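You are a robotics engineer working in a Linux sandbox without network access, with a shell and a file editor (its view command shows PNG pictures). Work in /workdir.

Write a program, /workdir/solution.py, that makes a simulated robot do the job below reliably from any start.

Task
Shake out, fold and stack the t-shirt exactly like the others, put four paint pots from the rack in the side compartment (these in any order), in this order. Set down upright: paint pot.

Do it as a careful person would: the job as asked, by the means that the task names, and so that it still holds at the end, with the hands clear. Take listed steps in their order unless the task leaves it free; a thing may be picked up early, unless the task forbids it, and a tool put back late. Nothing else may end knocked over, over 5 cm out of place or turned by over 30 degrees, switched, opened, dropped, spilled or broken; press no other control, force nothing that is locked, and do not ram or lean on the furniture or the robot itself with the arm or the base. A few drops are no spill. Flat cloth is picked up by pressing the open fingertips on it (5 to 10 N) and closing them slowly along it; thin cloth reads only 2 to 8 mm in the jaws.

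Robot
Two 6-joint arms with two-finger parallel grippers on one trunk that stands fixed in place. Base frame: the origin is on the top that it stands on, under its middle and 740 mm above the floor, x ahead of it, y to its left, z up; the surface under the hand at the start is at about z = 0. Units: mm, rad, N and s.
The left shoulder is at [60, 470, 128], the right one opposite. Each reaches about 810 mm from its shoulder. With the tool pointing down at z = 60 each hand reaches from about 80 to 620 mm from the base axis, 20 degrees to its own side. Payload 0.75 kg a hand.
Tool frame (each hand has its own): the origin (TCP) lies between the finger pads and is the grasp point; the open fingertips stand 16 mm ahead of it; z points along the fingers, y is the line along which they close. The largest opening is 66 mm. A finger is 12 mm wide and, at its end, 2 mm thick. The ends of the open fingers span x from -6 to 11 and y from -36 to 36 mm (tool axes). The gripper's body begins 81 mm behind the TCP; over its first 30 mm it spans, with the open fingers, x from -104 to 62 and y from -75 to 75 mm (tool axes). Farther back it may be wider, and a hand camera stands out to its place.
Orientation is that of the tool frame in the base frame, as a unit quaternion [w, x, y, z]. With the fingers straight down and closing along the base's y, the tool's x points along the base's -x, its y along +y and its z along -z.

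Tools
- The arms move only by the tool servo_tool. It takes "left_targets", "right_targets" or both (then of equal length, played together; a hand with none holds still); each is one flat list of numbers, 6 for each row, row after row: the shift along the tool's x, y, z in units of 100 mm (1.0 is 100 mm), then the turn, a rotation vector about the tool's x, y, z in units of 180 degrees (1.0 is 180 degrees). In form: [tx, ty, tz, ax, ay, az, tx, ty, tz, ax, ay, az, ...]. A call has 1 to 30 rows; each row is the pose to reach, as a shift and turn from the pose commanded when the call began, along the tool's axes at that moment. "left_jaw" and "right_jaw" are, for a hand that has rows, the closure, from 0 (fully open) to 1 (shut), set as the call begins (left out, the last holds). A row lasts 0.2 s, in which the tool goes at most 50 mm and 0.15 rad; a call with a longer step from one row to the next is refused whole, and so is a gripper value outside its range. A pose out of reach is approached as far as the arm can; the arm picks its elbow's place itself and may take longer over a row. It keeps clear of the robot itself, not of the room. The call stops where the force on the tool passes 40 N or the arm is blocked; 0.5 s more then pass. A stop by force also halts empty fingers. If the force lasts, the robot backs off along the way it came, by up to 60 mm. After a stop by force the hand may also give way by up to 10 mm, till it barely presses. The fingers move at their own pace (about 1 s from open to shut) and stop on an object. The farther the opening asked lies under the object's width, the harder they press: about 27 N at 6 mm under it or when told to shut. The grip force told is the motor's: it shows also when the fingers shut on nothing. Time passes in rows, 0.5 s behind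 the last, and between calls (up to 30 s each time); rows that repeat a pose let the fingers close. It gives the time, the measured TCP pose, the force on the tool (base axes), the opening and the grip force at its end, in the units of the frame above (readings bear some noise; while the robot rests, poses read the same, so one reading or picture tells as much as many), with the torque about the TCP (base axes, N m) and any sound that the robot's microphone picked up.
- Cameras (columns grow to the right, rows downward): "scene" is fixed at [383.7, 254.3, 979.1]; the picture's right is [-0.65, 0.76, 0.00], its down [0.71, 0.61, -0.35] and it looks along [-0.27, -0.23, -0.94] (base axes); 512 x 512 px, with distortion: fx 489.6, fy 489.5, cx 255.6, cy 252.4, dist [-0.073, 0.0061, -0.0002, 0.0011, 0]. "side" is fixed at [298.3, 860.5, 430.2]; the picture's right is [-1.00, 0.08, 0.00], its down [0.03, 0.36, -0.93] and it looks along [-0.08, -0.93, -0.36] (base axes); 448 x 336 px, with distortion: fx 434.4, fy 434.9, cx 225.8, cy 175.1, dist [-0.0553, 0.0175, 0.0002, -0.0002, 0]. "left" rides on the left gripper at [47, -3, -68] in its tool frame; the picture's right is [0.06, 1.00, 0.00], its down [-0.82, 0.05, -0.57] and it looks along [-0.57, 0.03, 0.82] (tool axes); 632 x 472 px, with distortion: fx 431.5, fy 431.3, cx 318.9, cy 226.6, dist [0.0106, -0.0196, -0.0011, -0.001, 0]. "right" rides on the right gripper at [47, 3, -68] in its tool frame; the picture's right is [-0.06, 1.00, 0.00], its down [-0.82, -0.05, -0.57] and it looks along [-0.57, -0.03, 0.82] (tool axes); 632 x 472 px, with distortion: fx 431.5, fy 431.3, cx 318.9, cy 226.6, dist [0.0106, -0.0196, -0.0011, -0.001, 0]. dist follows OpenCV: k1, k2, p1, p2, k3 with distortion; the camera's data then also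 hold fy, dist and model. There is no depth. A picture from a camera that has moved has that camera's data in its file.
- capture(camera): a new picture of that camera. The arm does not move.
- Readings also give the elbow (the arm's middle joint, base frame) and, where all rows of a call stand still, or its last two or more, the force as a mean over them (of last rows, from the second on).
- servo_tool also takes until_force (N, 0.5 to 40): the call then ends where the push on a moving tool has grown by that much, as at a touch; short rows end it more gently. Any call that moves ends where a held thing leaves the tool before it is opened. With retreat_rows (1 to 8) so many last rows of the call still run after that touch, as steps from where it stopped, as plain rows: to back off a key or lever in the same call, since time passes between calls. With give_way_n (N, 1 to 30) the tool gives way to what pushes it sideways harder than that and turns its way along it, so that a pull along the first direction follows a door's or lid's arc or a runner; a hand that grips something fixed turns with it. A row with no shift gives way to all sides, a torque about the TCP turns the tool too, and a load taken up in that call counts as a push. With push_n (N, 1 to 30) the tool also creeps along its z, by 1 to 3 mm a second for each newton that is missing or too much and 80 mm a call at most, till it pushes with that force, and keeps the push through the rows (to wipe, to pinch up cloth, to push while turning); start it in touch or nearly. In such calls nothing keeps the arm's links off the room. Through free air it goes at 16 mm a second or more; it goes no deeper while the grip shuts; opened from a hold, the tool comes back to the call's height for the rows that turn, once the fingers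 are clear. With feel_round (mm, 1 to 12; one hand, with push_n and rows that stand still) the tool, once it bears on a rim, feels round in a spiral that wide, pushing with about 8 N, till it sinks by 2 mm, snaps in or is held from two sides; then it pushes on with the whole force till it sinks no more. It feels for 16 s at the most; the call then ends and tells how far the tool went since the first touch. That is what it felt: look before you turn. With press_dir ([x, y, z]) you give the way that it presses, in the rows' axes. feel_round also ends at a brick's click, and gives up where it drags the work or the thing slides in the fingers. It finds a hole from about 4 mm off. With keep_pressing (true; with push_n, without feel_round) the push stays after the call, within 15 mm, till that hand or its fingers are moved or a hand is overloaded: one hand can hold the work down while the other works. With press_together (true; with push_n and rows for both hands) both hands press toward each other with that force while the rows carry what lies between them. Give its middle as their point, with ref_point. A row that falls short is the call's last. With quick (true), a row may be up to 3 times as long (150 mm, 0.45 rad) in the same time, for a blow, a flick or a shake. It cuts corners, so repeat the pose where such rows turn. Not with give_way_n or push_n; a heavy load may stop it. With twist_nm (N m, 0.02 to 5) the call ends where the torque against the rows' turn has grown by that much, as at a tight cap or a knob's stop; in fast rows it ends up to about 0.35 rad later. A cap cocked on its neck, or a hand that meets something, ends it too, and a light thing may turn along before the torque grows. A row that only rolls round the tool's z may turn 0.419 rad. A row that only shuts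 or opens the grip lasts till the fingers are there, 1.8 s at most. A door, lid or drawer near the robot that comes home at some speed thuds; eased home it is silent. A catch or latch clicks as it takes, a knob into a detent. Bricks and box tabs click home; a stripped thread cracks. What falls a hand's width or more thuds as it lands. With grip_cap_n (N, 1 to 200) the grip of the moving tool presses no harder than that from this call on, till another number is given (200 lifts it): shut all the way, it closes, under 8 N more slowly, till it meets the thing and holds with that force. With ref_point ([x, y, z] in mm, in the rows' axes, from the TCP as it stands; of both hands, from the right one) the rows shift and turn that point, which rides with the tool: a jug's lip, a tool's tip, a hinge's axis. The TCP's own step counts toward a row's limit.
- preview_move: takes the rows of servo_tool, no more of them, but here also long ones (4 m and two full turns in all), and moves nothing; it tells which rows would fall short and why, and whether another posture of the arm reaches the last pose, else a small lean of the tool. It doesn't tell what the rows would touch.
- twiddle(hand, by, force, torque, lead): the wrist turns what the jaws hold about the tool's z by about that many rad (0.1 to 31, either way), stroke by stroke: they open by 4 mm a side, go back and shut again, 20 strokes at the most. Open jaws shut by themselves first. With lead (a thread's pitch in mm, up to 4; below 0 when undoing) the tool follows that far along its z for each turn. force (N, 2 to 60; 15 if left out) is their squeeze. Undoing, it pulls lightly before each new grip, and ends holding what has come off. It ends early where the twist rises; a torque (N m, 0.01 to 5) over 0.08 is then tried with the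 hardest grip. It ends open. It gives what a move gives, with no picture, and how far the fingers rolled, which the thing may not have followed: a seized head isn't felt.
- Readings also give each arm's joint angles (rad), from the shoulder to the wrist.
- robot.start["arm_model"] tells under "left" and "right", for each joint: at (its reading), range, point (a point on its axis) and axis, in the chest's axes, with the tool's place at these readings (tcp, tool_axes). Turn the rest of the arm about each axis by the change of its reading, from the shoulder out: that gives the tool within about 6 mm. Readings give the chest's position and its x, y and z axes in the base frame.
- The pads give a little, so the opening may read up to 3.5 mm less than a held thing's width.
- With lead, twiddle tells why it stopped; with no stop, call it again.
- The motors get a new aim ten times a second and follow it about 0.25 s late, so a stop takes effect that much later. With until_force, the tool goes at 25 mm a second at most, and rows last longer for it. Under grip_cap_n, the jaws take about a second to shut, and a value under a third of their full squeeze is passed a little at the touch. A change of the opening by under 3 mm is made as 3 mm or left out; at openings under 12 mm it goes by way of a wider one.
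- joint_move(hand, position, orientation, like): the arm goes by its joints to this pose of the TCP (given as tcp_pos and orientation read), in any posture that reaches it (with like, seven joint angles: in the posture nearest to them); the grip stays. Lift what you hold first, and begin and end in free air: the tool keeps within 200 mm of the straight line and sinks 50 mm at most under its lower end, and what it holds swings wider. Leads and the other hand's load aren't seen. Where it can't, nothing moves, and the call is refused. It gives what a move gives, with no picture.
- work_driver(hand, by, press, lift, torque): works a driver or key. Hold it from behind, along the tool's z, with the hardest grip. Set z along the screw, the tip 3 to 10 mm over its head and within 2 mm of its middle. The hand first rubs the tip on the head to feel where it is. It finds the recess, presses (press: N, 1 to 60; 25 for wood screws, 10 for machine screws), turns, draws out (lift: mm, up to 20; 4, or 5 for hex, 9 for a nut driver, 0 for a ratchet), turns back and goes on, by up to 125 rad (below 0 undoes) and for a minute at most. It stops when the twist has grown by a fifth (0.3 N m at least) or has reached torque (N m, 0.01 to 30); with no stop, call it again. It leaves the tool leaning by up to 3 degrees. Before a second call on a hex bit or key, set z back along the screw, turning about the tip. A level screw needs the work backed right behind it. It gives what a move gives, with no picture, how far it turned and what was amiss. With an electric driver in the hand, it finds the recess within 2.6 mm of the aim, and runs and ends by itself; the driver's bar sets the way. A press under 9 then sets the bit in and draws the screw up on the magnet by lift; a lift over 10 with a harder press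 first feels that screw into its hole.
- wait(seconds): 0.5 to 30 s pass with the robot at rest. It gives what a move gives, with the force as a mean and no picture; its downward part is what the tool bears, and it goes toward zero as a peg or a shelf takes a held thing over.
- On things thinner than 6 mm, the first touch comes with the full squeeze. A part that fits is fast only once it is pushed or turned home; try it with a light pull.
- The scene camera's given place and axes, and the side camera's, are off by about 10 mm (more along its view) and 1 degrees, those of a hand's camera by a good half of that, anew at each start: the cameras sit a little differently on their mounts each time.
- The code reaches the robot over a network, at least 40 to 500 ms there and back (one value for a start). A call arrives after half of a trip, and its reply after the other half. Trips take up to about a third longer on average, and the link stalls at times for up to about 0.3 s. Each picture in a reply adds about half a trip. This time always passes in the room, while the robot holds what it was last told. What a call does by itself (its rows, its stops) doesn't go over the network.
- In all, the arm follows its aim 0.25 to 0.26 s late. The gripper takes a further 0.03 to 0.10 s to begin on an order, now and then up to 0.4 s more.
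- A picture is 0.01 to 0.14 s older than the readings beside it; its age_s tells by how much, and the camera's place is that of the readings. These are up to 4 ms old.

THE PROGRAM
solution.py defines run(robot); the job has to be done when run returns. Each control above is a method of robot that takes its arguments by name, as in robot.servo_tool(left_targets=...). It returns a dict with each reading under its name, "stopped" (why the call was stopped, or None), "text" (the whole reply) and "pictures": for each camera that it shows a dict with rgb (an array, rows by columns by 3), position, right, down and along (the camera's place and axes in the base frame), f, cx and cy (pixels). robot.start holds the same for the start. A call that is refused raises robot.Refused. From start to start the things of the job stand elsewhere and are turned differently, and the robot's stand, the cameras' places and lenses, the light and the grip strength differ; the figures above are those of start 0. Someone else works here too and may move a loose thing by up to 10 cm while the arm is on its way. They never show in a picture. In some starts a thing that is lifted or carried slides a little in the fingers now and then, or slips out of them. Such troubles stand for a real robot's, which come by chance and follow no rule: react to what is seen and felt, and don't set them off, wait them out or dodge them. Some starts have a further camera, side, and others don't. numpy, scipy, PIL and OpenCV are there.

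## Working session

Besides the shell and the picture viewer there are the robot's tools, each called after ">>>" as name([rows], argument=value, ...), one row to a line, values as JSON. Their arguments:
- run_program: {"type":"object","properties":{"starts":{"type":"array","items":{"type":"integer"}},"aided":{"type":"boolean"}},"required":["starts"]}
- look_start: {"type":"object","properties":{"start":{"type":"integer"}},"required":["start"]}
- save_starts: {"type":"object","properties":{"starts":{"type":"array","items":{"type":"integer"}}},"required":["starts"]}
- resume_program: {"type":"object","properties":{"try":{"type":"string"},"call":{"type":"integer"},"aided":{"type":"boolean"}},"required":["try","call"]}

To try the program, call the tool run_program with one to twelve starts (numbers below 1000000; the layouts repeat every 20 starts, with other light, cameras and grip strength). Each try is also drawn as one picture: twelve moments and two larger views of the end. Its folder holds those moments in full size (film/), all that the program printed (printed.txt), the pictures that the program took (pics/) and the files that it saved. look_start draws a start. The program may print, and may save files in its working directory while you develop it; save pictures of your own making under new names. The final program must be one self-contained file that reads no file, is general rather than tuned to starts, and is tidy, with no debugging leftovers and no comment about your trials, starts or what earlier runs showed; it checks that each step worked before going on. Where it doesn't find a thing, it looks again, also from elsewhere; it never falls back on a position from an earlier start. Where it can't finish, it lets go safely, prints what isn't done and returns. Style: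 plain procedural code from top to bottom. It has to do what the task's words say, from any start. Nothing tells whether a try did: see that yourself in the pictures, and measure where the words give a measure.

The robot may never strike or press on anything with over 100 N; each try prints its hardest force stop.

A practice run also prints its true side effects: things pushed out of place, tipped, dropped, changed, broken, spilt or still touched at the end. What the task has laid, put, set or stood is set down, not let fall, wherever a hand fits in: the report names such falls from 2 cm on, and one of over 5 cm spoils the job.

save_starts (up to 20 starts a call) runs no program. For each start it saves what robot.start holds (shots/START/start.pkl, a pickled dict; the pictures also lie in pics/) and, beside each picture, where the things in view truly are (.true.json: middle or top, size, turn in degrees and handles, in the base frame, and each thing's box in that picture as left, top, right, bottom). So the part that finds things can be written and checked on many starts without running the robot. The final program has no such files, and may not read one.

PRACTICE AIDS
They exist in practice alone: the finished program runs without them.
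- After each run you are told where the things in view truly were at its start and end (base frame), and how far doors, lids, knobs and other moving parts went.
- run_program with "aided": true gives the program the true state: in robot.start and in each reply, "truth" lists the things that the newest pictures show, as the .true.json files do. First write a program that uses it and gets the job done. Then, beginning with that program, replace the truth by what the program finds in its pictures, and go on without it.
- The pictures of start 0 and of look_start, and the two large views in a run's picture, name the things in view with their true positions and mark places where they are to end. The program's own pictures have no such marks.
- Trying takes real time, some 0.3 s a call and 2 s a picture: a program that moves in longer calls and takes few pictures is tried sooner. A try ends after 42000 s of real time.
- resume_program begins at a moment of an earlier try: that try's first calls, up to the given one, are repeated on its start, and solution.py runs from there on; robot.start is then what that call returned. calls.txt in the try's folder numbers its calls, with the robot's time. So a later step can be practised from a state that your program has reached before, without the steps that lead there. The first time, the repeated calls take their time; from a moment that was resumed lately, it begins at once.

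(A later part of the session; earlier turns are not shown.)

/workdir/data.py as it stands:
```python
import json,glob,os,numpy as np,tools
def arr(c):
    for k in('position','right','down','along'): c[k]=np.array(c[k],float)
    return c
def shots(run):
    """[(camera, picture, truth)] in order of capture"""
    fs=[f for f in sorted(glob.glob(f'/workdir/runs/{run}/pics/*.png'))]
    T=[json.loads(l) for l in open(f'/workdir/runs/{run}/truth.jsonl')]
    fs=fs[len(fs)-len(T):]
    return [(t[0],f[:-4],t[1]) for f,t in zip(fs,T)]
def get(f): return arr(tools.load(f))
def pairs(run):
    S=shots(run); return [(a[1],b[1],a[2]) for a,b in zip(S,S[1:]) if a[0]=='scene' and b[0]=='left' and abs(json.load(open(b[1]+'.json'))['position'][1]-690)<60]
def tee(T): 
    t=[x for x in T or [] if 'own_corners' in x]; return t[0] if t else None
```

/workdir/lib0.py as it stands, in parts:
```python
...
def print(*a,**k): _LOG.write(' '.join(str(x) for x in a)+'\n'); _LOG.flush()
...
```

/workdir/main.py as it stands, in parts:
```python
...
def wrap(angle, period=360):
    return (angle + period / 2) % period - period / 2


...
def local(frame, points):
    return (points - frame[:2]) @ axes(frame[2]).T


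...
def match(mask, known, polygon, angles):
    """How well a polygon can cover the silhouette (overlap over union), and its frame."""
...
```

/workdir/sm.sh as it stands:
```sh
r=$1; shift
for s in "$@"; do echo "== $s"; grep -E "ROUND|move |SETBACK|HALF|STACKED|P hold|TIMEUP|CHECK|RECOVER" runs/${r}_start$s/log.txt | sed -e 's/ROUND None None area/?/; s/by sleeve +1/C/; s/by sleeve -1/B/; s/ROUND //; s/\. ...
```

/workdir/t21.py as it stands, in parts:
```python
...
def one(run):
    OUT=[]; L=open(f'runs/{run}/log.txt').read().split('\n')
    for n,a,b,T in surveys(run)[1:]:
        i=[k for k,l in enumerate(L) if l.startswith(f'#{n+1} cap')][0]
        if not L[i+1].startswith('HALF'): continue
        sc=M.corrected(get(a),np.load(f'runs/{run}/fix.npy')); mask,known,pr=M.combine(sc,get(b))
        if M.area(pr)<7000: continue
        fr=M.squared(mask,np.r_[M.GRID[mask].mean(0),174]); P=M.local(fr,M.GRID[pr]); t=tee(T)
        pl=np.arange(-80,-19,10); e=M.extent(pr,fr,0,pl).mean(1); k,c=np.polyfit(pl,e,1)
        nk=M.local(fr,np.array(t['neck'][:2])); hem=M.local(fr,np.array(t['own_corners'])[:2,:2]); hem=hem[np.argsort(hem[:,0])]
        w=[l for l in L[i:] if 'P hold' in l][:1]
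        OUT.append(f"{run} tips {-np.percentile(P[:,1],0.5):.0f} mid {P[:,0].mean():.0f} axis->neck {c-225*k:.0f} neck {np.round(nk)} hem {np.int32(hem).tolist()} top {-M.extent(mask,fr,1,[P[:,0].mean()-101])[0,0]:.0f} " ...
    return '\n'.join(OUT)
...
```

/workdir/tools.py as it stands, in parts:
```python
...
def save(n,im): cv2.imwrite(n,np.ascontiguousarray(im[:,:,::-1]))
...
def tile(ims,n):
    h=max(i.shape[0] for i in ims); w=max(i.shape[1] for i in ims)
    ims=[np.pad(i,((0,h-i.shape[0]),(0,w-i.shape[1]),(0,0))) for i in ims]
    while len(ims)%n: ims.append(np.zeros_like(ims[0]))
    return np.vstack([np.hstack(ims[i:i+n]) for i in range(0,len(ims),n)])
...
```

>>> run_program(starts=[56,57,58,59,60,61,62,63,64,65,66,67], aided=true)

```text
start 56: the program ran to its end; ended at 355 s after 197 calls; force stops 0; side effects: none; picture: runs/035_start56/film.png
truly, at the start (base frame, mm): teal t-shirt middle [326.0, 343.0, 30.0], its own corners (two of the hem, then the upper outer ends) [[404.0, 361.0, 2.0], [322.0, 374.0, 5.0], [296.0, 425.0, 1.0], [416.0, 291.0, 1.0]], the middle of its top edge [228.0, 319.0, 9.0], 18% lying open; paint pot middle [164.0, -191.0, 30.0], turned 92.0 degrees; side compartment top [363.0, 3.0, 4.0], turned 94.0 degrees; paint pot middle [158.0, -11.0, 30.0], turned 92.0 degrees; paint pot middle [160.0, -71.0, 30.0], turned 92.0 degrees; paint pot middle [162.0, -131.0, 30.0], turned 92.0 degrees; folded t-shirt middle [378.0, -168.0, 35.0], turned 94.0 degrees; gift box middle [371.0, -122.0, 15.0], turned 94.0 degrees; folded t-shirt middle [368.0, -173.0, 14.0], turned 93.0 degrees; rack middle [161.0, -101.0, 5.0], turned 92.0 degrees
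truly, at the end (base frame, mm): teal t-shirt middle [403.0, -146.0, 60.0], its own corners (two of the hem, then the upper outer ends) [[356.0, -148.0, 48.0], [329.0, -129.0, 47.0], [362.0, -154.0, 52.0], [395.0, -112.0, 47.0]], the middle of its top edge [266.0, -163.0, 47.0], 29% lying open; paint pot middle [164.0, -191.0, 30.0], turned 92.0 degrees; side compartment top [364.0, 5.0, 4.0], turned 93.0 degrees; paint pot middle [158.0, -11.0, 30.0], turned 92.0 degrees; paint pot middle [160.0, -71.0, 30.0], turned 92.0 degrees; paint pot middle [162.0, -131.0, 30.0], turned 92.0 degrees; folded t-shirt middle [378.0, -166.0, 35.0], turned 94.0 degrees; folded t-shirt middle [368.0, -171.0, 14.0], turned 93.0 degrees; gift box middle [372.0, -120.0, 15.0], turned 93.0 degrees; rack middle [161.0, -101.0, 5.0], turned 92.0 degrees

start 57: the program ran to its end; ended at 520 s after 227 calls; force stops 0; side effects: none; picture: runs/035_start57/film.png
truly, at the start (base frame, mm): teal t-shirt middle [322.0, 346.0, 30.0], its own corners (two of the hem, then the upper outer ends) [[371.0, 410.0, 2.0], [300.0, 367.0, 5.0], [248.0, 390.0, 1.0], [426.0, 363.0, 1.0]], the middle of its top edge [262.0, 265.0, 9.0], 18% lying open; paint pot middle [155.0, -50.0, 30.0], turned 90.0 degrees; side compartment top [355.0, 1.0, 4.0], turned 92.0 degrees; paint pot middle [155.0, -170.0, 30.0], turned 90.0 degrees; paint pot middle [155.0, 10.0, 30.0], turned 90.0 degrees; paint pot middle [155.0, -110.0, 30.0], turned 90.0 degrees; folded t-shirt middle [364.0, -171.0, 35.0], turned 92.0 degrees; gift box middle [359.0, -125.0, 15.0], turned 92.0 degrees; folded t-shirt middle [356.0, -175.0, 14.0], turned 91.0 degrees; rack middle [155.0, -80.0, 5.0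], turned 90.0 degrees
truly, at the end (base frame, mm): teal t-shirt middle [348.0, -168.0, 57.0], its own corners (two of the hem, then the upper outer ends) [[232.0, -139.0, 43.0], [249.0, -81.0, 36.0], [356.0, -200.0, 61.0], [298.0, -116.0, 46.0]], the middle of its top edge [234.0, -166.0, 60.0], 26% lying open; paint pot middle [155.0, -50.0, 30.0], turned 90.0 degrees; side compartment top [350.0, -8.0, 4.0], turned 92.0 degrees; paint pot middle [155.0, -170.0, 30.0], turned 90.0 degrees; paint pot middle [155.0, 10.0, 30.0], turned 90.0 degrees; paint pot middle [155.0, -110.0, 30.0], turned 90.0 degrees; folded t-shirt middle [359.0, -179.0, 35.0], turned 92.0 degrees; folded t-shirt middle [351.0, -183.0, 14.0], turned 91.0 degrees; gift box middle [354.0, -133.0, 15.0], turned 92.0 degrees

start 58: the program ran to its end; ended at 422 s after 222 calls; force stops 0; side effects: none; picture: runs/035_start58/film.png
truly, at the start (base frame, mm): teal t-shirt middle [313.0, 339.0, 30.0], its own corners (two of the hem, then the upper outer ends) [[235.0, 356.0, 2.0], [304.0, 310.0, 5.0], [306.0, 253.0, 1.0], [254.0, 426.0, 1.0]], the middle of its top edge [413.0, 320.0, 9.0], 18% lying open; paint pot middle [139.0, -170.0, 30.0], turned 87.0 degrees; side compartment top [366.0, -1.0, 4.0], turned 89.0 degrees; paint pot middle [145.0, -50.0, 30.0], turned 87.0 degrees; paint pot middle [148.0, 10.0, 30.0], turned 87.0 degrees; paint pot middle [142.0, -110.0, 30.0], turned 87.0 degrees; folded t-shirt middle [366.0, -174.0, 35.0], turned 89.0 degrees; gift box middle [363.0, -127.0, 15.0], turned 89.0 degrees; folded t-shirt middle [360.0, -174.0, 14.0], turned 88.0 degrees; rack middle [144.0, -80.0, 5.0], turned 87.0 degrees
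truly, at the end (base frame, mm): teal t-shirt middle [385.0, 398.0, 8.0], its own corners (two of the hem, then the upper outer ends) [[544.0, 141.0, 9.0], [350.0, 353.0, 1.0], [439.0, 595.0, 14.0], [228.0, 239.0, 1.0]], the middle of its top edge [248.0, 509.0, 2.0], 58% lying open; paint pot middle [139.0, -170.0, 30.0], turned 87.0 degrees; side compartment top [366.0, -1.0, 4.0], turned 89.0 degrees; paint pot middle [145.0, -50.0, 30.0], turned 87.0 degrees; paint pot middle [148.0, 10.0, 30.0], turned 87.0 degrees; paint pot middle [142.0, -110.0, 30.0], turned 87.0 degrees; gift box middle [363.0, -127.0, 15.0], turned 89.0 degrees; folded t-shirt middle [366.0, -174.0, 35.0], turned 89.0 degrees; folded t-shirt middle [360.0, -174.0, 14.0], turned 88.0 degrees; rack middle [144.0, -80.0, 5.0], turned 87.0 degrees

start 59: the program ran to its end; ended at 458 s after 249 calls; force stops 0; side effects: none; picture: runs/035_start59/film.png
truly, at the start (base frame, mm): teal t-shirt middle [323.0, 334.0, 30.0], its own corners (two of the hem, then the upper outer ends) [[336.0, 255.0, 2.0], [354.0, 336.0, 5.0], [406.0, 358.0, 1.0], [264.0, 247.0, 1.0]], the middle of its top edge [305.0, 434.0, 9.0], 18% lying open; paint pot middle [142.0, -129.0, 30.0], turned 88.0 degrees; side compartment top [351.0, -6.0, 4.0], turned 91.0 degrees; paint pot middle [144.0, -69.0, 30.0], turned 88.0 degrees; paint pot middle [147.0, -9.0, 30.0], turned 88.0 degrees; paint pot middle [140.0, -189.0, 30.0], turned 88.0 degrees; folded t-shirt middle [356.0, -178.0, 35.0], turned 91.0 degrees; gift box middle [352.0, -131.0, 15.0], turned 91.0 degrees; folded t-shirt middle [350.0, -180.0, 14.0], turned 90.0 degrees; rack middle [143.0, -99.0, 5.0], turned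 88.0 degrees
truly, at the end (base frame, mm): teal t-shirt middle [398.0, -168.0, 66.0], its own corners (two of the hem, then the upper outer ends) [[365.0, -106.0, 54.0], [272.0, -120.0, 57.0], [387.0, -168.0, 68.0], [500.0, -107.0, 7.0]], the middle of its top edge [351.0, -234.0, 66.0], 25% lying open; paint pot middle [142.0, -129.0, 30.0], turned 88.0 degrees; side compartment top [351.0, -6.0, 4.0], turned 91.0 degrees; paint pot middle [144.0, -69.0, 30.0], turned 88.0 degrees; paint pot middle [147.0, -9.0, 30.0], turned 88.0 degrees; paint pot middle [140.0, -189.0, 30.0], turned 88.0 degrees; folded t-shirt middle [356.0, -177.0, 35.0], turned 91.0 degrees; folded t-shirt middle [350.0, -180.0, 14.0], turned 90.0 degrees; gift box middle [352.0, -131.0, 15.0], turned 91.0 degrees

start 60: the program ran to its end; ended at 410 s after 184 calls; force stops 0; side effects: none; picture: runs/035_start60/film.png
truly, at the start (base frame, mm): teal t-shirt middle [325.0, 336.0, 30.0], its own corners (two of the hem, then the upper outer ends) [[371.0, 270.0, 2.0], [352.0, 351.0, 5.0], [390.0, 394.0, 1.0], [310.0, 232.0, 1.0]], the middle of its top edge [266.0, 418.0, 9.0], 18% lying open; paint pot middle [151.0, -168.0, 30.0], turned 85.0 degrees; side compartment top [376.0, -11.0, 4.0], turned 88.0 degrees; paint pot middle [166.0, 12.0, 30.0], turned 85.0 degrees; paint pot middle [161.0, -48.0, 30.0], turned 85.0 degrees; paint pot middle [156.0, -108.0, 30.0], turned 85.0 degrees; folded t-shirt middle [374.0, -183.0, 35.0], turned 89.0 degrees; gift box middle [372.0, -136.0, 15.0], turned 88.0 degrees; folded t-shirt middle [368.0, -183.0, 14.0], turned 87.0 degrees; rack middle [158.0, -78.0, 5.0], turned 85.0 degrees
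truly, at the end (base frame, mm): teal t-shirt middle [376.0, -165.0, 57.0], its own corners (two of the hem, then the upper outer ends) [[273.0, -177.0, 47.0], [265.0, -74.0, 47.0], [377.0, -184.0, 53.0], [358.0, -123.0, 46.0]], the middle of its top edge [255.0, -149.0, 60.0], 27% lying open; paint pot middle [151.0, -168.0, 30.0], turned 85.0 degrees; side compartment top [376.0, -11.0, 4.0], turned 88.0 degrees; paint pot middle [166.0, 12.0, 30.0], turned 85.0 degrees; paint pot middle [161.0, -48.0, 30.0], turned 85.0 degrees; paint pot middle [156.0, -108.0, 30.0], turned 85.0 degrees; folded t-shirt middle [374.0, -183.0, 35.0], turned 89.0 degrees; folded t-shirt middle [368.0, -183.0, 14.0], turned 87.0 degrees; gift box middle [372.0, -136.0, 15.0], turned 88.0 degrees

start 61: the program ran to its end; ended at 371 s after 196 calls; force stops 0; side effects: none; picture: runs/035_start61/film.png
truly, at the start (base frame, mm): teal t-shirt middle [315.0, 335.0, 30.0], its own corners (two of the hem, then the upper outer ends) [[244.0, 298.0, 2.0], [327.0, 307.0, 5.0], [364.0, 264.0, 1.0], [215.0, 364.0, 1.0]], the middle of its top edge [404.0, 383.0, 9.0], 17% lying open; paint pot middle [140.0, -189.0, 30.0], turned 91.0 degrees; side compartment top [371.0, -31.0, 4.0], turned 90.0 degrees; paint pot middle [136.0, -9.0, 30.0], turned 91.0 degrees; paint pot middle [139.0, -129.0, 30.0], turned 91.0 degrees; paint pot middle [137.0, -69.0, 30.0], turned 91.0 degrees; folded t-shirt middle [374.0, -203.0, 35.0], turned 90.0 degrees; gift box middle [370.0, -156.0, 15.0], turned 90.0 degrees; folded t-shirt middle [368.0, -204.0, 14.0], turned 89.0 degrees; rack middle [138.0, -99.0, 5.0], turned 91.0 degrees
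truly, at the end (base frame, mm): teal t-shirt middle [368.0, -198.0, 58.0], its own corners (two of the hem, then the upper outer ends) [[276.0, -214.0, 48.0], [267.0, -143.0, 47.0], [352.0, -221.0, 56.0], [317.0, -153.0, 46.0]], the middle of its top edge [256.0, -183.0, 47.0], 27% lying open; paint pot middle [140.0, -189.0, 30.0], turned 91.0 degrees; side compartment top [371.0, -30.0, 4.0], turned 90.0 degrees; paint pot middle [136.0, -9.0, 30.0], turned 91.0 degrees; paint pot middle [139.0, -129.0, 30.0], turned 91.0 degrees; paint pot middle [137.0, -69.0, 30.0], turned 91.0 degrees; folded t-shirt middle [373.0, -207.0, 35.0], turned 89.0 degrees; folded t-shirt middle [368.0, -204.0, 14.0], turned 89.0 degrees; gift box middle [370.0, -156.0, 15.0], turned 90.0 degrees

start 62: the program ran to its end; ended at 419 s after 213 calls; force stops 0; side effects: none; picture: runs/035_start62/film.png
truly, at the start (base frame, mm): teal t-shirt middle [324.0, 345.0, 30.0], its own corners (two of the hem, then the upper outer ends) [[391.0, 390.0, 2.0], [310.0, 372.0, 5.0], [268.0, 411.0, 1.0], [427.0, 328.0, 1.0]], the middle of its top edge [241.0, 288.0, 9.0], 17% lying open; paint pot middle [150.0, -110.0, 30.0], turned 89.0 degrees; side compartment top [358.0, -20.0, 4.0], turned 89.0 degrees; paint pot middle [151.0, -50.0, 30.0], turned 89.0 degrees; paint pot middle [148.0, -170.0, 30.0], turned 89.0 degrees; paint pot middle [153.0, 10.0, 30.0], turned 89.0 degrees; gift box middle [356.0, -145.0, 15.0], turned 89.0 degrees; folded t-shirt middle [359.0, -192.0, 35.0], turned 90.0 degrees; rack middle [150.0, -80.0, 5.0], turned 89.0 degrees; folded t-shirt middle [353.0, -193.0, 14.0], turned 88.0 degrees
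truly, at the end (base frame, mm): teal t-shirt middle [395.0, 336.0, 6.0], its own corners (two of the hem, then the upper outer ends) [[167.0, 168.0, 6.0], [221.0, 495.0, 4.0], [468.0, 601.0, 14.0], [511.0, 67.0, 13.0]], the middle of its top edge [418.0, 331.0, 6.0], 71% lying open; paint pot middle [150.0, -110.0, 30.0], turned 89.0 degrees; side compartment top [358.0, -20.0, 4.0], turned 89.0 degrees; paint pot middle [151.0, -50.0, 30.0], turned 89.0 degrees; paint pot middle [148.0, -170.0, 30.0], turned 89.0 degrees; paint pot middle [153.0, 10.0, 30.0], turned 89.0 degrees; gift box middle [356.0, -145.0, 15.0], turned 89.0 degrees; folded t-shirt middle [359.0, -192.0, 35.0], turned 90.0 degrees; folded t-shirt middle [353.0, -193.0, 14.0], turned 88.0 degrees; rack middle [150.0, -80.0, 5.0], turned 89.0 degrees

start 63: the program ran to its end; ended at 461 s after 217 calls; force stops 0; side effects: none; picture: runs/035_start63/film.png
truly, at the start (base frame, mm): teal t-shirt middle [314.0, 343.0, 30.0], its own corners (two of the hem, then the upper outer ends) [[260.0, 403.0, 2.0], [290.0, 325.0, 5.0], [258.0, 278.0, 1.0], [316.0, 448.0, 1.0]], the middle of its top edge [383.0, 269.0, 9.0], 18% lying open; paint pot middle [150.0, -123.0, 30.0], turned 88.0 degrees; side compartment top [370.0, -28.0, 4.0], turned 91.0 degrees; paint pot middle [152.0, -63.0, 30.0], turned 88.0 degrees; paint pot middle [147.0, -182.0, 30.0], turned 88.0 degrees; paint pot middle [155.0, -3.0, 30.0], turned 88.0 degrees; folded t-shirt middle [378.0, -200.0, 35.0], turned 92.0 degrees; gift box middle [373.0, -153.0, 15.0], turned 91.0 degrees; folded t-shirt middle [370.0, -203.0, 14.0], turned 90.0 degrees; rack middle [151.0, -93.0, 5.0], turned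 88.0 degrees
truly, at the end (base frame, mm): teal t-shirt middle [376.0, -190.0, 57.0], its own corners (two of the hem, then the upper outer ends) [[254.0, -226.0, 46.0], [279.0, -91.0, 45.0], [345.0, -209.0, 55.0], [397.0, -168.0, 46.0]], the middle of its top edge [257.0, -182.0, 54.0], 28% lying open; paint pot middle [150.0, -123.0, 30.0], turned 88.0 degrees; side compartment top [370.0, -28.0, 4.0], turned 91.0 degrees; paint pot middle [152.0, -63.0, 30.0], turned 88.0 degrees; paint pot middle [147.0, -182.0, 30.0], turned 88.0 degrees; paint pot middle [155.0, -3.0, 30.0], turned 88.0 degrees; folded t-shirt middle [377.0, -200.0, 35.0], turned 92.0 degrees; folded t-shirt middle [370.0, -203.0, 14.0], turned 90.0 degrees; gift box middle [373.0, -153.0, 15.0], turned 91.0 degrees

start 64: the program ran to its end; ended at 440 s after 224 calls; force stops 0; side effects: none; picture: runs/035_start64/film.png
truly, at the start (base frame, mm): teal t-shirt middle [325.0, 335.0, 30.0], its own corners (two of the hem, then the upper outer ends) [[365.0, 266.0, 2.0], [353.0, 348.0, 5.0], [394.0, 387.0, 1.0], [301.0, 234.0, 1.0]], the middle of its top edge [273.0, 422.0, 9.0], 17% lying open; paint pot middle [136.0, -56.0, 30.0], turned 92.0 degrees; side compartment top [358.0, -6.0, 4.0], turned 96.0 degrees; paint pot middle [138.0, -116.0, 30.0], turned 92.0 degrees; paint pot middle [134.0, 4.0, 30.0], turned 92.0 degrees; paint pot middle [140.0, -176.0, 30.0], turned 92.0 degrees; folded t-shirt middle [379.0, -177.0, 35.0], turned 96.0 degrees; gift box middle [370.0, -131.0, 15.0], turned 96.0 degrees; folded t-shirt middle [369.0, -184.0, 14.0], turned 95.0 degrees; rack middle [137.0, -86.0, 5.0], turned 92.0 degrees
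truly, at the end (base frame, mm): teal t-shirt middle [388.0, 368.0, 6.0], its own corners (two of the hem, then the upper outer ends) [[521.0, 76.0, 7.0], [307.0, 293.0, 2.0], [453.0, 594.0, 15.0], [189.0, 248.0, 3.0]], the middle of its top edge [268.0, 513.0, 2.0], 66% lying open; paint pot middle [136.0, -56.0, 30.0], turned 92.0 degrees; side compartment top [357.0, -8.0, 4.0], turned 96.0 degrees; paint pot middle [138.0, -116.0, 30.0], turned 92.0 degrees; paint pot middle [134.0, 4.0, 30.0], turned 92.0 degrees; paint pot middle [140.0, -176.0, 30.0], turned 92.0 degrees; gift box middle [370.0, -132.0, 15.0], turned 96.0 degrees; folded t-shirt middle [378.0, -178.0, 35.0], turned 96.0 degrees; folded t-shirt middle [369.0, -186.0, 14.0], turned 95.0 degrees; rack middle [137.0, -86.0, 5.0], turned 92.0 degrees

start 65: the program ran to its end; ended at 485 s after 268 calls; force stops 0; side effects: none; picture: runs/035_start65/film.png
truly, at the start (base frame, mm): teal t-shirt middle [324.0, 345.0, 30.0], its own corners (two of the hem, then the upper outer ends) [[391.0, 389.0, 2.0], [310.0, 372.0, 5.0], [268.0, 411.0, 1.0], [427.0, 327.0, 1.0]], the middle of its top edge [240.0, 289.0, 9.0], 17% lying open; paint pot middle [154.0, -123.0, 30.0], turned 96.0 degrees; side compartment top [365.0, 5.0, 4.0], turned 90.0 degrees; paint pot middle [159.0, -182.0, 30.0], turned 96.0 degrees; paint pot middle [148.0, -63.0, 30.0], turned 96.0 degrees; paint pot middle [142.0, -3.0, 30.0], turned 96.0 degrees; folded t-shirt middle [369.0, -167.0, 35.0], turned 91.0 degrees; gift box middle [365.0, -120.0, 15.0], turned 90.0 degrees; folded t-shirt middle [363.0, -169.0, 14.0], turned 89.0 degrees; rack middle [151.0, -93.0, 5.0], turned 96.0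 degrees
truly, at the end (base frame, mm): teal t-shirt middle [365.0, -165.0, 60.0], its own corners (two of the hem, then the upper outer ends) [[271.0, -142.0, 47.0], [259.0, -80.0, 46.0], [379.0, -203.0, 67.0], [342.0, -172.0, 46.0]], the middle of its top edge [257.0, -149.0, 61.0], 28% lying open; paint pot middle [154.0, -123.0, 30.0], turned 96.0 degrees; side compartment top [365.0, 5.0, 4.0], turned 90.0 degrees; paint pot middle [159.0, -182.0, 30.0], turned 96.0 degrees; paint pot middle [148.0, -63.0, 30.0], turned 96.0 degrees; paint pot middle [142.0, -3.0, 30.0], turned 96.0 degrees; folded t-shirt middle [369.0, -167.0, 35.0], turned 91.0 degrees; folded t-shirt middle [363.0, -169.0, 14.0], turned 89.0 degrees; gift box middle [365.0, -120.0, 15.0], turned 90.0 degrees

start 66: the program ran to its end; ended at 421 s after 202 calls; force stops 0; side effects: none; picture: runs/035_start66/film.png
truly, at the start (base frame, mm): teal t-shirt middle [318.0, 333.0, 30.0], its own corners (two of the hem, then the upper outer ends) [[272.0, 268.0, 2.0], [341.0, 314.0, 5.0], [395.0, 293.0, 1.0], [216.0, 312.0, 1.0]], the middle of its top edge [375.0, 418.0, 9.0], 17% lying open; paint pot middle [138.0, -172.0, 30.0], turned 87.0 degrees; side compartment top [362.0, -26.0, 4.0], turned 89.0 degrees; paint pot middle [148.0, 8.0, 30.0], turned 87.0 degrees; paint pot middle [145.0, -52.0, 30.0], turned 87.0 degrees; paint pot middle [141.0, -112.0, 30.0], turned 87.0 degrees; folded t-shirt middle [362.0, -199.0, 35.0], turned 89.0 degrees; gift box middle [360.0, -152.0, 15.0], turned 89.0 degrees; folded t-shirt middle [356.0, -199.0, 14.0], turned 88.0 degrees; rack middle [143.0, -82.0, 5.0], turned 87.0 degrees
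truly, at the end (base frame, mm): teal t-shirt middle [316.0, 280.0, 7.0], its own corners (two of the hem, then the upper outer ends) [[468.0, 423.0, 4.0], [413.0, 135.0, 2.0], [292.0, 63.0, 1.0], [364.0, 478.0, 1.0]], the middle of its top edge [429.0, 273.0, 6.0], 51% lying open; paint pot middle [138.0, -172.0, 30.0], turned 87.0 degrees; side compartment top [362.0, -26.0, 4.0], turned 89.0 degrees; paint pot middle [148.0, 8.0, 30.0], turned 87.0 degrees; paint pot middle [145.0, -52.0, 30.0], turned 87.0 degrees; paint pot middle [141.0, -112.0, 30.0], turned 87.0 degrees; folded t-shirt middle [362.0, -199.0, 35.0], turned 89.0 degrees; folded t-shirt middle [356.0, -199.0, 14.0], turned 88.0 degrees; gift box middle [360.0, -152.0, 15.0], turned 89.0 degrees

start 67: the program ran to its end; ended at 444 s after 214 calls; force stops 0; side effects: none; picture: runs/035_start67/film.png
truly, at the start (base frame, mm): teal t-shirt middle [317.0, 334.0, 30.0], its own corners (two of the hem, then the upper outer ends) [[256.0, 281.0, 2.0], [334.0, 309.0, 5.0], [381.0, 277.0, 1.0], [212.0, 337.0, 1.0]], the middle of its top edge [391.0, 402.0, 9.0], 17% lying open; paint pot middle [150.0, -54.0, 30.0], turned 91.0 degrees; side compartment top [365.0, -19.0, 4.0], turned 87.0 degrees; paint pot middle [152.0, -174.0, 30.0], turned 91.0 degrees; paint pot middle [149.0, 6.0, 30.0], turned 91.0 degrees; paint pot middle [151.0, -114.0, 30.0], turned 91.0 degrees; folded t-shirt middle [360.0, -191.0, 35.0], turned 88.0 degrees; gift box middle [359.0, -144.0, 15.0], turned 87.0 degrees; rack middle [150.0, -84.0, 5.0], turned 91.0 degrees; folded t-shirt middle [354.0, -191.0, 14.0], turned 87.0 degrees
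truly, at the end (base frame, mm): teal t-shirt middle [414.0, 297.0, 9.0], its own corners (two of the hem, then the upper outer ends) [[434.0, 593.0, 20.0], [280.0, 457.0, 2.0], [341.0, 90.0, 2.0], [271.0, 293.0, 3.0]], the middle of its top edge [472.0, 97.0, 25.0], 55% lying open; paint pot middle [150.0, -54.0, 30.0], turned 91.0 degrees; side compartment top [365.0, -19.0, 4.0], turned 87.0 degrees; paint pot middle [152.0, -174.0, 30.0], turned 91.0 degrees; paint pot middle [149.0, 6.0, 30.0], turned 91.0 degrees; paint pot middle [151.0, -114.0, 30.0], turned 91.0 degrees; gift box middle [359.0, -144.0, 15.0], turned 87.0 degrees; folded t-shirt middle [360.0, -191.0, 35.0], turned 88.0 degrees; folded t-shirt middle [354.0, -191.0, 14.0], turned 87.0 degrees; rack middle [150.0, -84.0, 5.0], turned 91.0 degrees
```

```bash
cd /workdir && bash sm.sh 035 56 57 58 59 60 61 62 63 64 65 66 67
```

```text
== 56
? 31324 p 1728.0|? 54532 p 196.0|open  126620 p 0.0|>side -1|open  150116 p 0.0|>shoulders 1|ready  129696 p 7132.0
HALF [196.3 292.7 172.1] 240 10380.0 358 [212 227 244 238 239 226 225]|  P hold -228 39 6.2 3.5 [204.2 204.8] [383.4 164.6] 174 169|STACKED|STACKED patted|
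== 57
? 29924 p 20.0|? 62428 p 7360.0|? 67988 p 276.0|open  115100 p 0.0|>side -1|open  129592 p 0.0|>side -1|open  141364 p 0.0|>shoulders 1|ready  144236 p 10696.0
HALF [203.4 296.7 174.3] 228 10708.0 364 [238 243 245 246 245 244 241]|  P hold -242 45 5.1 4.2 [216.4 209. ] [407.1 174.9] 189 187|STACKED|STACKED patted|
== 58
? 29764 p 144.0|? 64352 p 0.0|? 117036 p 20.0|? 88872 p 0.0|? 95436 p 0.0|? 90572 p 0.0|C  115332 p 9800.0|>shoulders 1|open  133388 p 20.0|>side -1|? 114020 p 0.0|TIMEUP|
== 59
? 30052 p 0.0|? 69780 p 0.0|? 72032 p 2760.0|open  120912 p 0.0|>side -1|open  119844 p 0.0|>side -1|open  122936 p 0.0|>side 1|open  143888 p 7272.0|>shoulders -1|ready  144084 p 10696.0
HALF [207.4 303.8 174.5] 228 10652.0 352 [191 251 252 251 247 245 241]|  P hold -252 50 2.1 1.7 [220.5 216.1] [420.4 181.8] 195 197|STACKED|STACKED patted|
== 60
? 30400 p 672.0|? 56720 p 0.0|B  103896 p 6340.0|>side 1|open  154984 p 0.0|>shoulders 1|ready  136892 p 7836.0
HALF [205.2 294.1 175.1] 223 10004.0 354 [234 237 238 239 241 243 245]|  P hold -238 46 4.8 5.2 [219.1 206.6] [405.8 175.7] 184 177|STACKED|STACKED patted|
== 61
? 29812 p 64.0|? 53704 p 0.0|B  99672 p 0.0|>side 1|open  134196 p 0.0|>side 1|open  160292 p 10564.0|>shoulders -1|ready  138424 p 10440.0
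HALF [201.2 294.4 173.4] 238 10580.0 347 [219 225 240 229 236 226 221]|  P hold -225 33 6.0 3.1 [213.4 206.5] [392.1 170.7] 176 170|STACKED|STACKED patted|
== 62
? 30292 p 0.0|? 53880 p 0.0|B  106176 p 8172.0|>side 1|open  143124 p 0.0|>shoulders 1|ready  136832 p 6148.0
HALF [208.8 297.2 173.7] 234 10972.0 352 [227 229 240 232 237 234 234]|  P hold -230 30 7.2 3.2 [220.4 209.4] [406.1 173.9] 188 186
SETBACK stopped in row 9 (right hand): the held thing left the tool; the commanded pose is now the measured one|? 44996 p 9324.0|? 44044 p 0.0|? 75084 p 4440.0|TIMEUP|
== 63
? 29548 p 212.0|? 53360 p 44.0|? 75648 p 4592.0|C  106596 p 0.0|>shoulders 1|open  133504 p 3904.0|>side -1|open  166244 p 10344.0|>shoulders -1|ready  147168 p 10708.0
HALF [208.9 309.5 175. ] 227 10492.0 376 [218 240 242 244 245 245 243]|  P hold -241 45 6.9 2.1 [222.6 222. ] [413.1 190.4] 187 182|STACKED|STACKED patted|
== 64
? 31048 p 708.0|? 54120 p 1340.0|? 80664 p 0.0|? 87064 p 0.0|? 95132 p 0.0|open  120464 p 0.0|>side -1|open  133868 p 1352.0|>shoulders -1|open  131560 p 792.0|>side -1|open  130564 p 1180.0|>side -1|open  135676 p 3284.0|>shoulders -1|? 136084 p 2584.0|TIMEUP|
== 65
? 29940 p 20.0|? 58940 p 0.0|? 67460 p 0.0|open  121432 p 0.0|? 97996 p 0.0|B  121884 p 0.0|>side 1|open  158864 p 10400.0|>shoulders -1|ready  143508 p 10400.0
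HALF [203.4 295.7 174.8] 235 11072.0 359 [239 240 238 237 243 236 236]|  P hold -240 36 5.5 3.3 [216.6 208.2] [410.7 175.6] 198 189|STACKED|STACKED patted|
== 66
? 31324 p 568.0|? 52964 p 0.0|? 64616 p 0.0|C  113384 p 1012.0|>shoulders 1|open  135176 p 0.0|>side -1|open  139036 p 0.0|>shoulders 1|open  133512 p 3148.0|>side -1|open  156876 p 8676.0|>shoulders -1|ready  155048 p 10288.0
HALF [199.2 302.1 173. ] 233 10752.0 359 [240 243 244 244 246 246 244]
SETBACK the fingers did not catch the cloth|TIMEUP|
== 67
? 29616 p 0.0|? 62632 p 0.0|? 91616 p 10140.0|B  125212 p 20.0|>side 1|open  155000 p 7412.0|>shoulders -1|ready  147808 p 10148.0
HALF [193.2 291.2 173.6] 237 10472.0 351 [236 235 244 235 246 229 229]
SETBACK the fingers did not catch the cloth|? 89028 p 10196.0|? 91188 p 0.0|TIMEUP|
```

```bash
cd /workdir && cat > var.py <<'E'
"""true geometry per held variant / stacked state"""
import sys,json,re,numpy as np,main as M
for s in sys.argv[2:]:
    run=f'runs/{sys.argv[1]}_start{s}'; L=open(run+'/log.txt').read().split('\n'); R=[json.loads(l) for l in open(run+'/truth.jsonl')]
    for i,l in enumerate(L):
        if not l.startswith(('STACKED','VARIANT')): continue
        n=[int(re.match(r'#(\d+)',x).group(1)) for x in L[i:] if ' cap ' in x][0]; m=n+(3 if l[0]=='S' else 0)
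        p=[x for c,T,k in R if k<=m for x in T or [] if x['name']=='folded t-shirt' and x['centre'][2]>30][-1]; t=[x for c,T,k in R if n<=k<=m for x in T or [] if 'neck' in x]
        if not t: print(s,l,'-'); continue
        t=t[-1]; fr=np.r_[p['centre'][:2],M.wrap(p['yaw'],90)]; q=lambda v:M.local(fr,np.array(v)[...,:2]).round().astype(int).tolist()
        c=np.array(q(t['corners'])); c=c[np.lexsort((c[:,0],c[:,1]>0))]
        h=[x for x in L[:i] if 'servo' in x][-1]; hs=[np.array(x.split(),float) for x in re.findall(r'\| . \[(.*?)\]',h)]
        o=np.array(q(t['own_corners']))
        print(s,l[-6:].replace('IANT',''),'out',str((np.abs(c)-M.PILE_HALF).round().astype(int).tolist()).replace(' ',''),'mid',q(t['centre']),int(t['centre'][2]),'neck',q(t['neck']),int(t['neck'][2]),'own',str(o.tolist()).replace(' ',''),'top',int(t['top_z']),t['lies_open'],*([q(hs[0])+[int(hs[0][2])],q(hs[1])+[int(hs[1][2])]] if l[0]=='V' else []))
    print()
E
python var.py 035 56 57 59 60 61 63 65
```

```text
56  C out [[30,-47],[-26,-26],[16,-8],[-22,15]] mid [-28, 18] 56 neck [-19, -113] 47 own [[7,-70],[-69,-75],[-30,-14],[-50,25]] top 86 0.29 [-108, -71, 73] [-103, 99, 82]
56  D out [[32,-39],[-44,-34],[24,-8],[-12,-42]] mid [-39, 19] 60 neck [-17, -101] 49 own [[-5,-61],[-79,-79],[-39,-26],[-57,9]] top 98 0.26 [-112, -70, 85] [-108, 101, 86]
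56  E out [[28,-51],[-10,-52],[10,-9],[12,-44]] mid [-24, 19] 60 neck [-12, -103] 47 own [[24,-59],[-58,-71],[-43,-15],[-40,18]] top 103 0.27 [-110, -70, 71] [-101, 100, 82]
56  F out [[22,-47],[-28,-43],[12,-10],[-8,-28]] mid [-34, 22] 59 neck [-21, -104] 47 own [[1,-47],[-67,-76],[-36,-9],[-63,30]] top 103 0.25 [-104, -68, 79] [-97, 97, 82]
56  A out [[4,-44],[-10,-38],[-8,-7],[-28,-7]] mid [-12, 22] 61 neck [8, -103] 47 own [[5,-47],[-35,-74],[-5,-10],[-64,19]] top 106 0.25 [-86, -72, 82] [-79, 100, 81]
56  B out [[20,-46],[-24,-32],[2,-10],[-22,-3]] mid [-18, 26] 62 neck [-13, -110] 47 own [[-19,-21],[-43,-45],[-13,-15],[-53,20]] top 104 0.27 [-101, -72, 82] [-93, 99, 80]
56 TACKED out [[20,-41],[-24,-33],[16,-20],[-22,-3]] mid [-18, 26] 61 neck [-12, -110] 47 own [[-18,-21],[-42,-45],[-13,-15],[-53,21]] top 104 0.28
56 patted out [[22,-41],[-24,-33],[18,-18],[-22,-3]] mid [-18, 26] 60 neck [-11, -112] 47 own [[-19,-21],[-40,-46],[-13,-15],[-53,21]] top 103 0.29

57  D out [[28,-22],[-58,20],[-8,-14],[-32,-34]] mid [-19, -5] 60 neck [-23, -113] 76 own [[-44,-126],[-131,-105],[-7,5],[-62,-44]] top 94 0.26 [-107, -81, 86] [-100, 109, 84]
57  E out [[16,-20],[-32,20],[-10,-20],[-18,-37]] mid [-5, -11] 59 neck [-22, -118] 60 own [[-4,-125],[-101,-109],[-3,13],[-33,-62]] top 83 0.27 [-102, -82, 74] [-96, 102, 83]
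57  F out [[8,-18],[-62,20],[-12,-12],[-40,-41]] mid [-21, -9] 59 neck [-34, -118] 62 own [[-36,-132],[-107,-105],[-17,13],[-64,-65]] top 92 0.25 [-99, -78, 80] [-93, 106, 69]
57  A out [[2,-21],[-30,23],[-36,-9],[-32,-21]] mid [1, -10] 60 neck [3, -115] 70 own [[-14,-135],[-93,-111],[24,3],[-60,-76]] top 90 0.24 [-79, -82, 86] [-73, 107, 84]
57  B out [[8,-16],[-46,22],[-24,-18],[-30,-20]] mid [-7, -8] 60 neck [-11, -114] 69 own [[-34,-125],[-98,-114],[13,8],[-67,-53]] top 88 0.25 [-94, -82, 84] [-84, 105, 78]
57  C out [[20,-29],[-32,5],[-12,-18],[-28,-38]] mid [-13, -11] 59 neck [-21, -117] 64 own [[-45,-126],[-100,-112],[19,-4],[-66,-59]] top 83 0.26 [-103, -83, 75] [-95, 104, 83]
57 TACKED out [[14,-27],[-30,5],[-20,-11],[-28,-38]] mid [-12, -11] 58 neck [-19, -121] 61 own [[-45,-126],[-104,-107],[20,-4],[-66,-59]] top 81 0.26
57 patted out [[20,-35],[-30,5],[-18,-10],[-26,-38]] mid [-11, -11] 57 neck [-17, -124] 60 own [[-44,-126],[-102,-107],[21,-4],[-65,-59]] top 81 0.26

59  F out [[2,-26],[-98,0],[-8,-2],[-56,20]] mid [-16, 45] 62 neck [27, -55] 80 own [[-93,-21],[-80,-90],[7,37],[-62,132]] top 103 0.26 [-103, -81, 78] [-98, 110, 76]
59  A out [[-22,-24],[-62,-19],[-52,46],[-18,5]] mid [7, 48] 65 neck [66, -60] 70 own [[-59,1],[-45,-76],[31,39],[-43,148]] top 110 0.25 [-83, -87, 84] [-77, 113, 84]
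59  B out [[-6,-25],[-100,4],[-10,35],[-60,27]] mid [-13, 45] 66 neck [62, -48] 68 own [[-95,-13],[-63,-80],[-1,40],[-91,148]] top 110 0.25 [-97, -86, 83] [-91, 112, 79]
59  C out [[4,-25],[-100,-10],[-10,37],[-36,17]] mid [-17, 45] 67 neck [49, -30] 75 own [[-90,9],[-74,-78],[-10,36],[-79,147]] top 113 0.24 [-107, -86, 69] [-100, 110, 81]
59  D out [[6,-24],[-104,4],[-28,54],[-46,30]] mid [-15, 47] 66 neck [50, -3] 74 own [[-88,-3],[-74,-84],[-1,32],[-83,153]] top 116 0.26 [-111, -88, 84] [-104, 111, 80]
59  E out [[2,-24],[-98,4],[-22,33],[-34,22]] mid [-13, 42] 67 neck [54, -5] 71 own [[-69,11],[-70,-83],[-12,31],[-68,145]] top 120 0.25 [-105, -87, 73] [-100, 111, 82]
59 TACKED out [[6,-35],[-90,14],[-22,33],[-32,22]] mid [-9, 42] 67 neck [58, -6] 68 own [[-70,11],[-65,-82],[-9,31],[-68,145]] top 121 0.26
59 patted out [[-4,-25],[-92,14],[-26,35],[-30,22]] mid [-8, 42] 66 neck [57, -6] 66 own [[-71,10],[-58,-83],[-8,31],[-67,145]] top 118 0.25

60  A out [[-10,-10],[-20,4],[-18,-10],[0,-19]] mid [1, 6] 60 neck [-6, -108] 82 own [[15,-112],[-83,-101],[7,2],[-40,-17]] top 114 0.27 [-83, -71, 88] [-77, 104, 82]
60  B out [[2,-17],[-28,2],[-16,-13],[-6,-19]] mid [-4, 6] 59 neck [-17, -108] 72 own [[12,-107],[-94,-103],[19,-6],[-47,-17]] top 108 0.26 [-98, -72, 82] [-90, 101, 79]
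60  C out [[12,-22],[-26,-11],[-2,-22],[-18,-16]] mid [-13, 1] 60 neck [-29, -113] 67 own [[11,-104],[-101,-103],[2,21],[-56,-23]] top 102 0.26 [-105, -74, 73] [-100, 100, 82]
60  D out [[12,-12],[-24,-5],[0,-12],[-20,-11]] mid [-15, 3] 59 neck [-26, -107] 79 own [[19,-109],[-108,-107],[-4,-1],[-53,-29]] top 111 0.28 [-110, -72, 86] [-103, 103, 81]
60  E out [[10,-23],[-12,-12],[-2,-21],[-8,-14]] mid [-4, 1] 59 neck [-24, -113] 66 own [[25,-106],[-99,-104],[21,10],[-30,-31]] top 99 0.28 [-104, -74, 72] [-98, 100, 81]
60  F out [[10,-17],[-28,-13],[-8,-13],[-22,-15]] mid [-16, 2] 58 neck [-34, -118] 63 own [[-4,-101],[-100,-103],[1,3],[-60,-17]] top 105 0.26 [-102, -71, 78] [-94, 101, 78]
60 TACKED out [[20,-20],[-28,-13],[-10,-12],[-22,-15]] mid [-17, 2] 58 neck [-33, -119] 61 own [[-4,-101],[-103,-112],[1,4],[-60,-17]] top 88 0.27
60 patted out [[18,-22],[-32,-9],[0,-16],[-22,-15]] mid [-18, 2] 57 neck [-32, -120] 60 own [[-4,-101],[-107,-111],[1,3],[-60,-17]] top 82 0.27

61  B out [[4,-32],[-14,-6],[6,-20],[-32,-14]] mid [-12, 1] 59 neck [-23, -114] 55 own [[9,-84],[-69,-106],[13,-7],[-46,-37]] top 96 0.27 [-98, -74, 81] [-91, 98, 80]
61  C out [[6,-34],[-14,-9],[10,-25],[-28,-21]] mid [-16, -1] 60 neck [-28, -115] 48 own [[22,-100],[-65,-96],[-2,-11],[-45,-45]] top 91 0.26 [-105, -75, 73] [-101, 97, 81]
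61  D out [[10,-31],[-18,-3],[18,-25],[-36,-17]] mid [-21, -2] 60 neck [-40, -117] 52 own [[14,-102],[-78,-106],[-7,-6],[-45,-47]] top 101 0.27 [-109, -73, 87] [-106, 101, 83]
61  E out [[16,-30],[-8,-5],[8,-27],[-6,-18]] mid [-10, -4] 58 neck [-35, -114] 49 own [[15,-96],[-76,-113],[9,-28],[-28,-40]] top 88 0.28 [-114, -75, 76] [-96, 98, 80]
61  F out [[12,-22],[-56,13],[14,-29],[-44,-26]] mid [-35, -8] 59 neck [-56, -119] 46 own [[-21,-105],[-86,-109],[-17,-9],[-54,-48]] top 95 0.24 [-114, -74, 83] [-103, 94, 70]
61  A out [[-14,-21],[-12,3],[-4,-24],[-22,-15]] mid [-8, -3] 60 neck [-26, -109] 48 own [[9,-95],[-65,-105],[13,-19],[-53,-55]] top 103 0.26 [-95, -75, 90] [-82, 102, 84]
61 TACKED out [[10,-39],[-10,3],[-12,-15],[-20,-15]] mid [-7, -4] 60 neck [-23, -111] 47 own [[9,-95],[-65,-105],[14,-19],[-53,-56]] top 96 0.26
61 patted out [[18,-35],[-10,4],[-4,-14],[-22,-16]] mid [-9, -5] 58 neck [-22, -117] 47 own [[9,-97],[-62,-107],[14,-21],[-53,-57]] top 80 0.27

63  D out [[28,-25],[-48,5],[-2,-16],[-26,-10]] mid [-18, 4] 60 neck [-23, -108] 64 own [[1,-115],[-119,-85],[-10,-48],[-10,17]] top 101 0.27 [-111, -82, 81] [-102, 106, 82]
63  E out [[18,-25],[-28,3],[-6,-17],[-4,-13]] mid [-8, 1] 59 neck [-27, -110] 64 own [[26,-116],[-114,-84],[4,-42],[-4,38]] top 96 0.27 [-111, -81, 79] [-98, 104, 81]
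63  F out [[16,-23],[-48,6],[0,-23],[-20,-15]] mid [-22, 2] 58 neck [-39, -116] 55 own [[6,-119],[-109,-85],[-11,-43],[-31,35]] top 104 0.27 [-109, -77, 85] [-98, 104, 70]
63  A out [[-4,-22],[-16,-1],[-32,-14],[-10,-5]] mid [2, 5] 60 neck [-3, -107] 70 own [[33,-116],[-87,-89],[18,-40],[-29,29]] top 106 0.26 [-90, -81, 91] [-74, 107, 86]
63  B out [[14,-26],[-26,5],[-18,-18],[-10,-6]] mid [-5, 2] 59 neck [-15, -109] 70 own [[25,-118],[-102,-89],[15,-42],[-30,30]] top 99 0.26 [-102, -81, 83] [-86, 104, 80]
63  C out [[18,-21],[-34,8],[-8,-17],[-20,-6]] mid [-11, 0] 58 neck [-27, -111] 63 own [[22,-124],[-111,-87],[7,-31],[-31,21]] top 94 0.27 [-111, -80, 78] [-96, 104, 80]
63 TACKED out [[22,-16],[-34,8],[-18,-9],[-20,-6]] mid [-10, -1] 58 neck [-24, -116] 55 own [[23,-124],[-112,-93],[8,-31],[-31,21]] top 81 0.27
63 patted out [[20,-18],[-36,11],[-18,-8],[-20,-6]] mid [-10, -1] 57 neck [-22, -119] 54 own [[22,-124],[-112,-94],[8,-32],[-31,21]] top 78 0.28

65  F out [[4,-22],[-52,3],[-2,-13],[-40,-19]] mid [-16, 4] 61 neck [-31, -114] 57 own [[-25,-94],[-98,-108],[30,-4],[-33,-13]] top 90 0.25 [-106, -78, 76] [-97, 105, 80]
65  A out [[-18,-23],[-38,12],[-22,-15],[-30,-21]] mid [1, 0] 63 neck [-4, -115] 58 own [[-19,-106],[-77,-102],[33,21],[-29,-26]] top 96 0.24 [-85, -82, 84] [-76, 106, 80]
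65  B out [[-6,-22],[-46,9],[-6,-15],[-30,-31]] mid [-6, -3] 63 neck [-13, -116] 60 own [[-28,-109],[-89,-107],[34,13],[-26,-30]] top 97 0.25 [-99, -81, 83] [-92, 107, 80]
65  C out [[2,-23],[-56,17],[8,-17],[-18,-55]] mid [-13, -3] 63 neck [-27, -119] 63 own [[-35,-104],[-90,-105],[30,13],[-21,-26]] top 93 0.25 [-106, -82, 77] [-103, 106, 81]
65  D out [[8,-19],[-54,9],[10,-14],[-36,-23]] mid [-15, -1] 62 neck [-27, -116] 65 own [[-34,-102],[-106,-103],[3,20],[-23,-28]] top 96 0.27 [-111, -81, 84] [-105, 109, 85]
65  E out [[0,-20],[-22,-14],[4,-19],[-20,-27]] mid [-2, -4] 61 neck [-16, -113] 63 own [[-27,-98],[-87,-108],[37,9],[5,-27]] top 92 0.28 [-106, -83, 77] [-99, 106, 82]
65 TACKED out [[0,-22],[-20,-13],[8,-23],[-18,-29]] mid [-2, -4] 61 neck [-17, -113] 63 own [[-27,-98],[-89,-107],[37,9],[5,-27]] top 91 0.28
65 patted out [[2,-22],[-22,-13],[8,-23],[-20,-29]] mid [-2, -4] 60 neck [-20, -112] 61 own [[-27,-98],[-89,-108],[36,9],[5,-27]] top 92 0.28
```

```bash
cd /workdir && ls -l --time-style=full-iso runs/035_start57/film.png runs/035_start57/log.txt runs/035_start56/film.png runs/035_start57/solution.py runs/034_start52/film.png | cut -c30-; cat > v3.py <<'E'
"""python v3.py RUN starts : top view and low view of each stack"""
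import sys,re,json,numpy as np,cv2,os,main as M
from data import *; from tools import tile,save
ims=[]
for s in sys.argv[2:]:
    run=f'{sys.argv[1]}_start{s}'; L=open(f'runs/{run}/log.txt').read().split('\n'); by=dict(zip([json.loads(l)[2] for l in open(f'runs/{run}/truth.jsonl')],shots(run)))
    for i,l in enumerate(L):
        if l.startswith('STACKED'):
            for cam,box in (('right',(0,400,110,530)),('left',(40,440,110,530))):
                n=[int(re.match(r'#(\d+)',x).group(1)) for x in L[i:] if ' cap '+cam in x][0]
                im=np.ascontiguousarray(get(by[n][1])['rgb'][box[0]:box[1],box[2]:box[3]]); cv2.putText(im,s+l[7:],(2,20),0,.6,(255,0,0),2); ims.append(im)
save('v/a.png',tile(ims,4))
E
python v3.py 035 60 61 63 65
```

```text
851 1970-01-01 00:00:00.000000000 +0000 runs/034_start52/film.png
023 1970-01-01 00:00:00.000000000 +0000 runs/035_start56/film.png
890 1970-01-01 00:00:00.000000000 +0000 runs/035_start57/film.png
403 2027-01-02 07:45:03.421431750 +0000 runs/035_start57/log.txt
530 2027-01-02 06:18:13.051349005 +0000 runs/035_start57/solution.py
```

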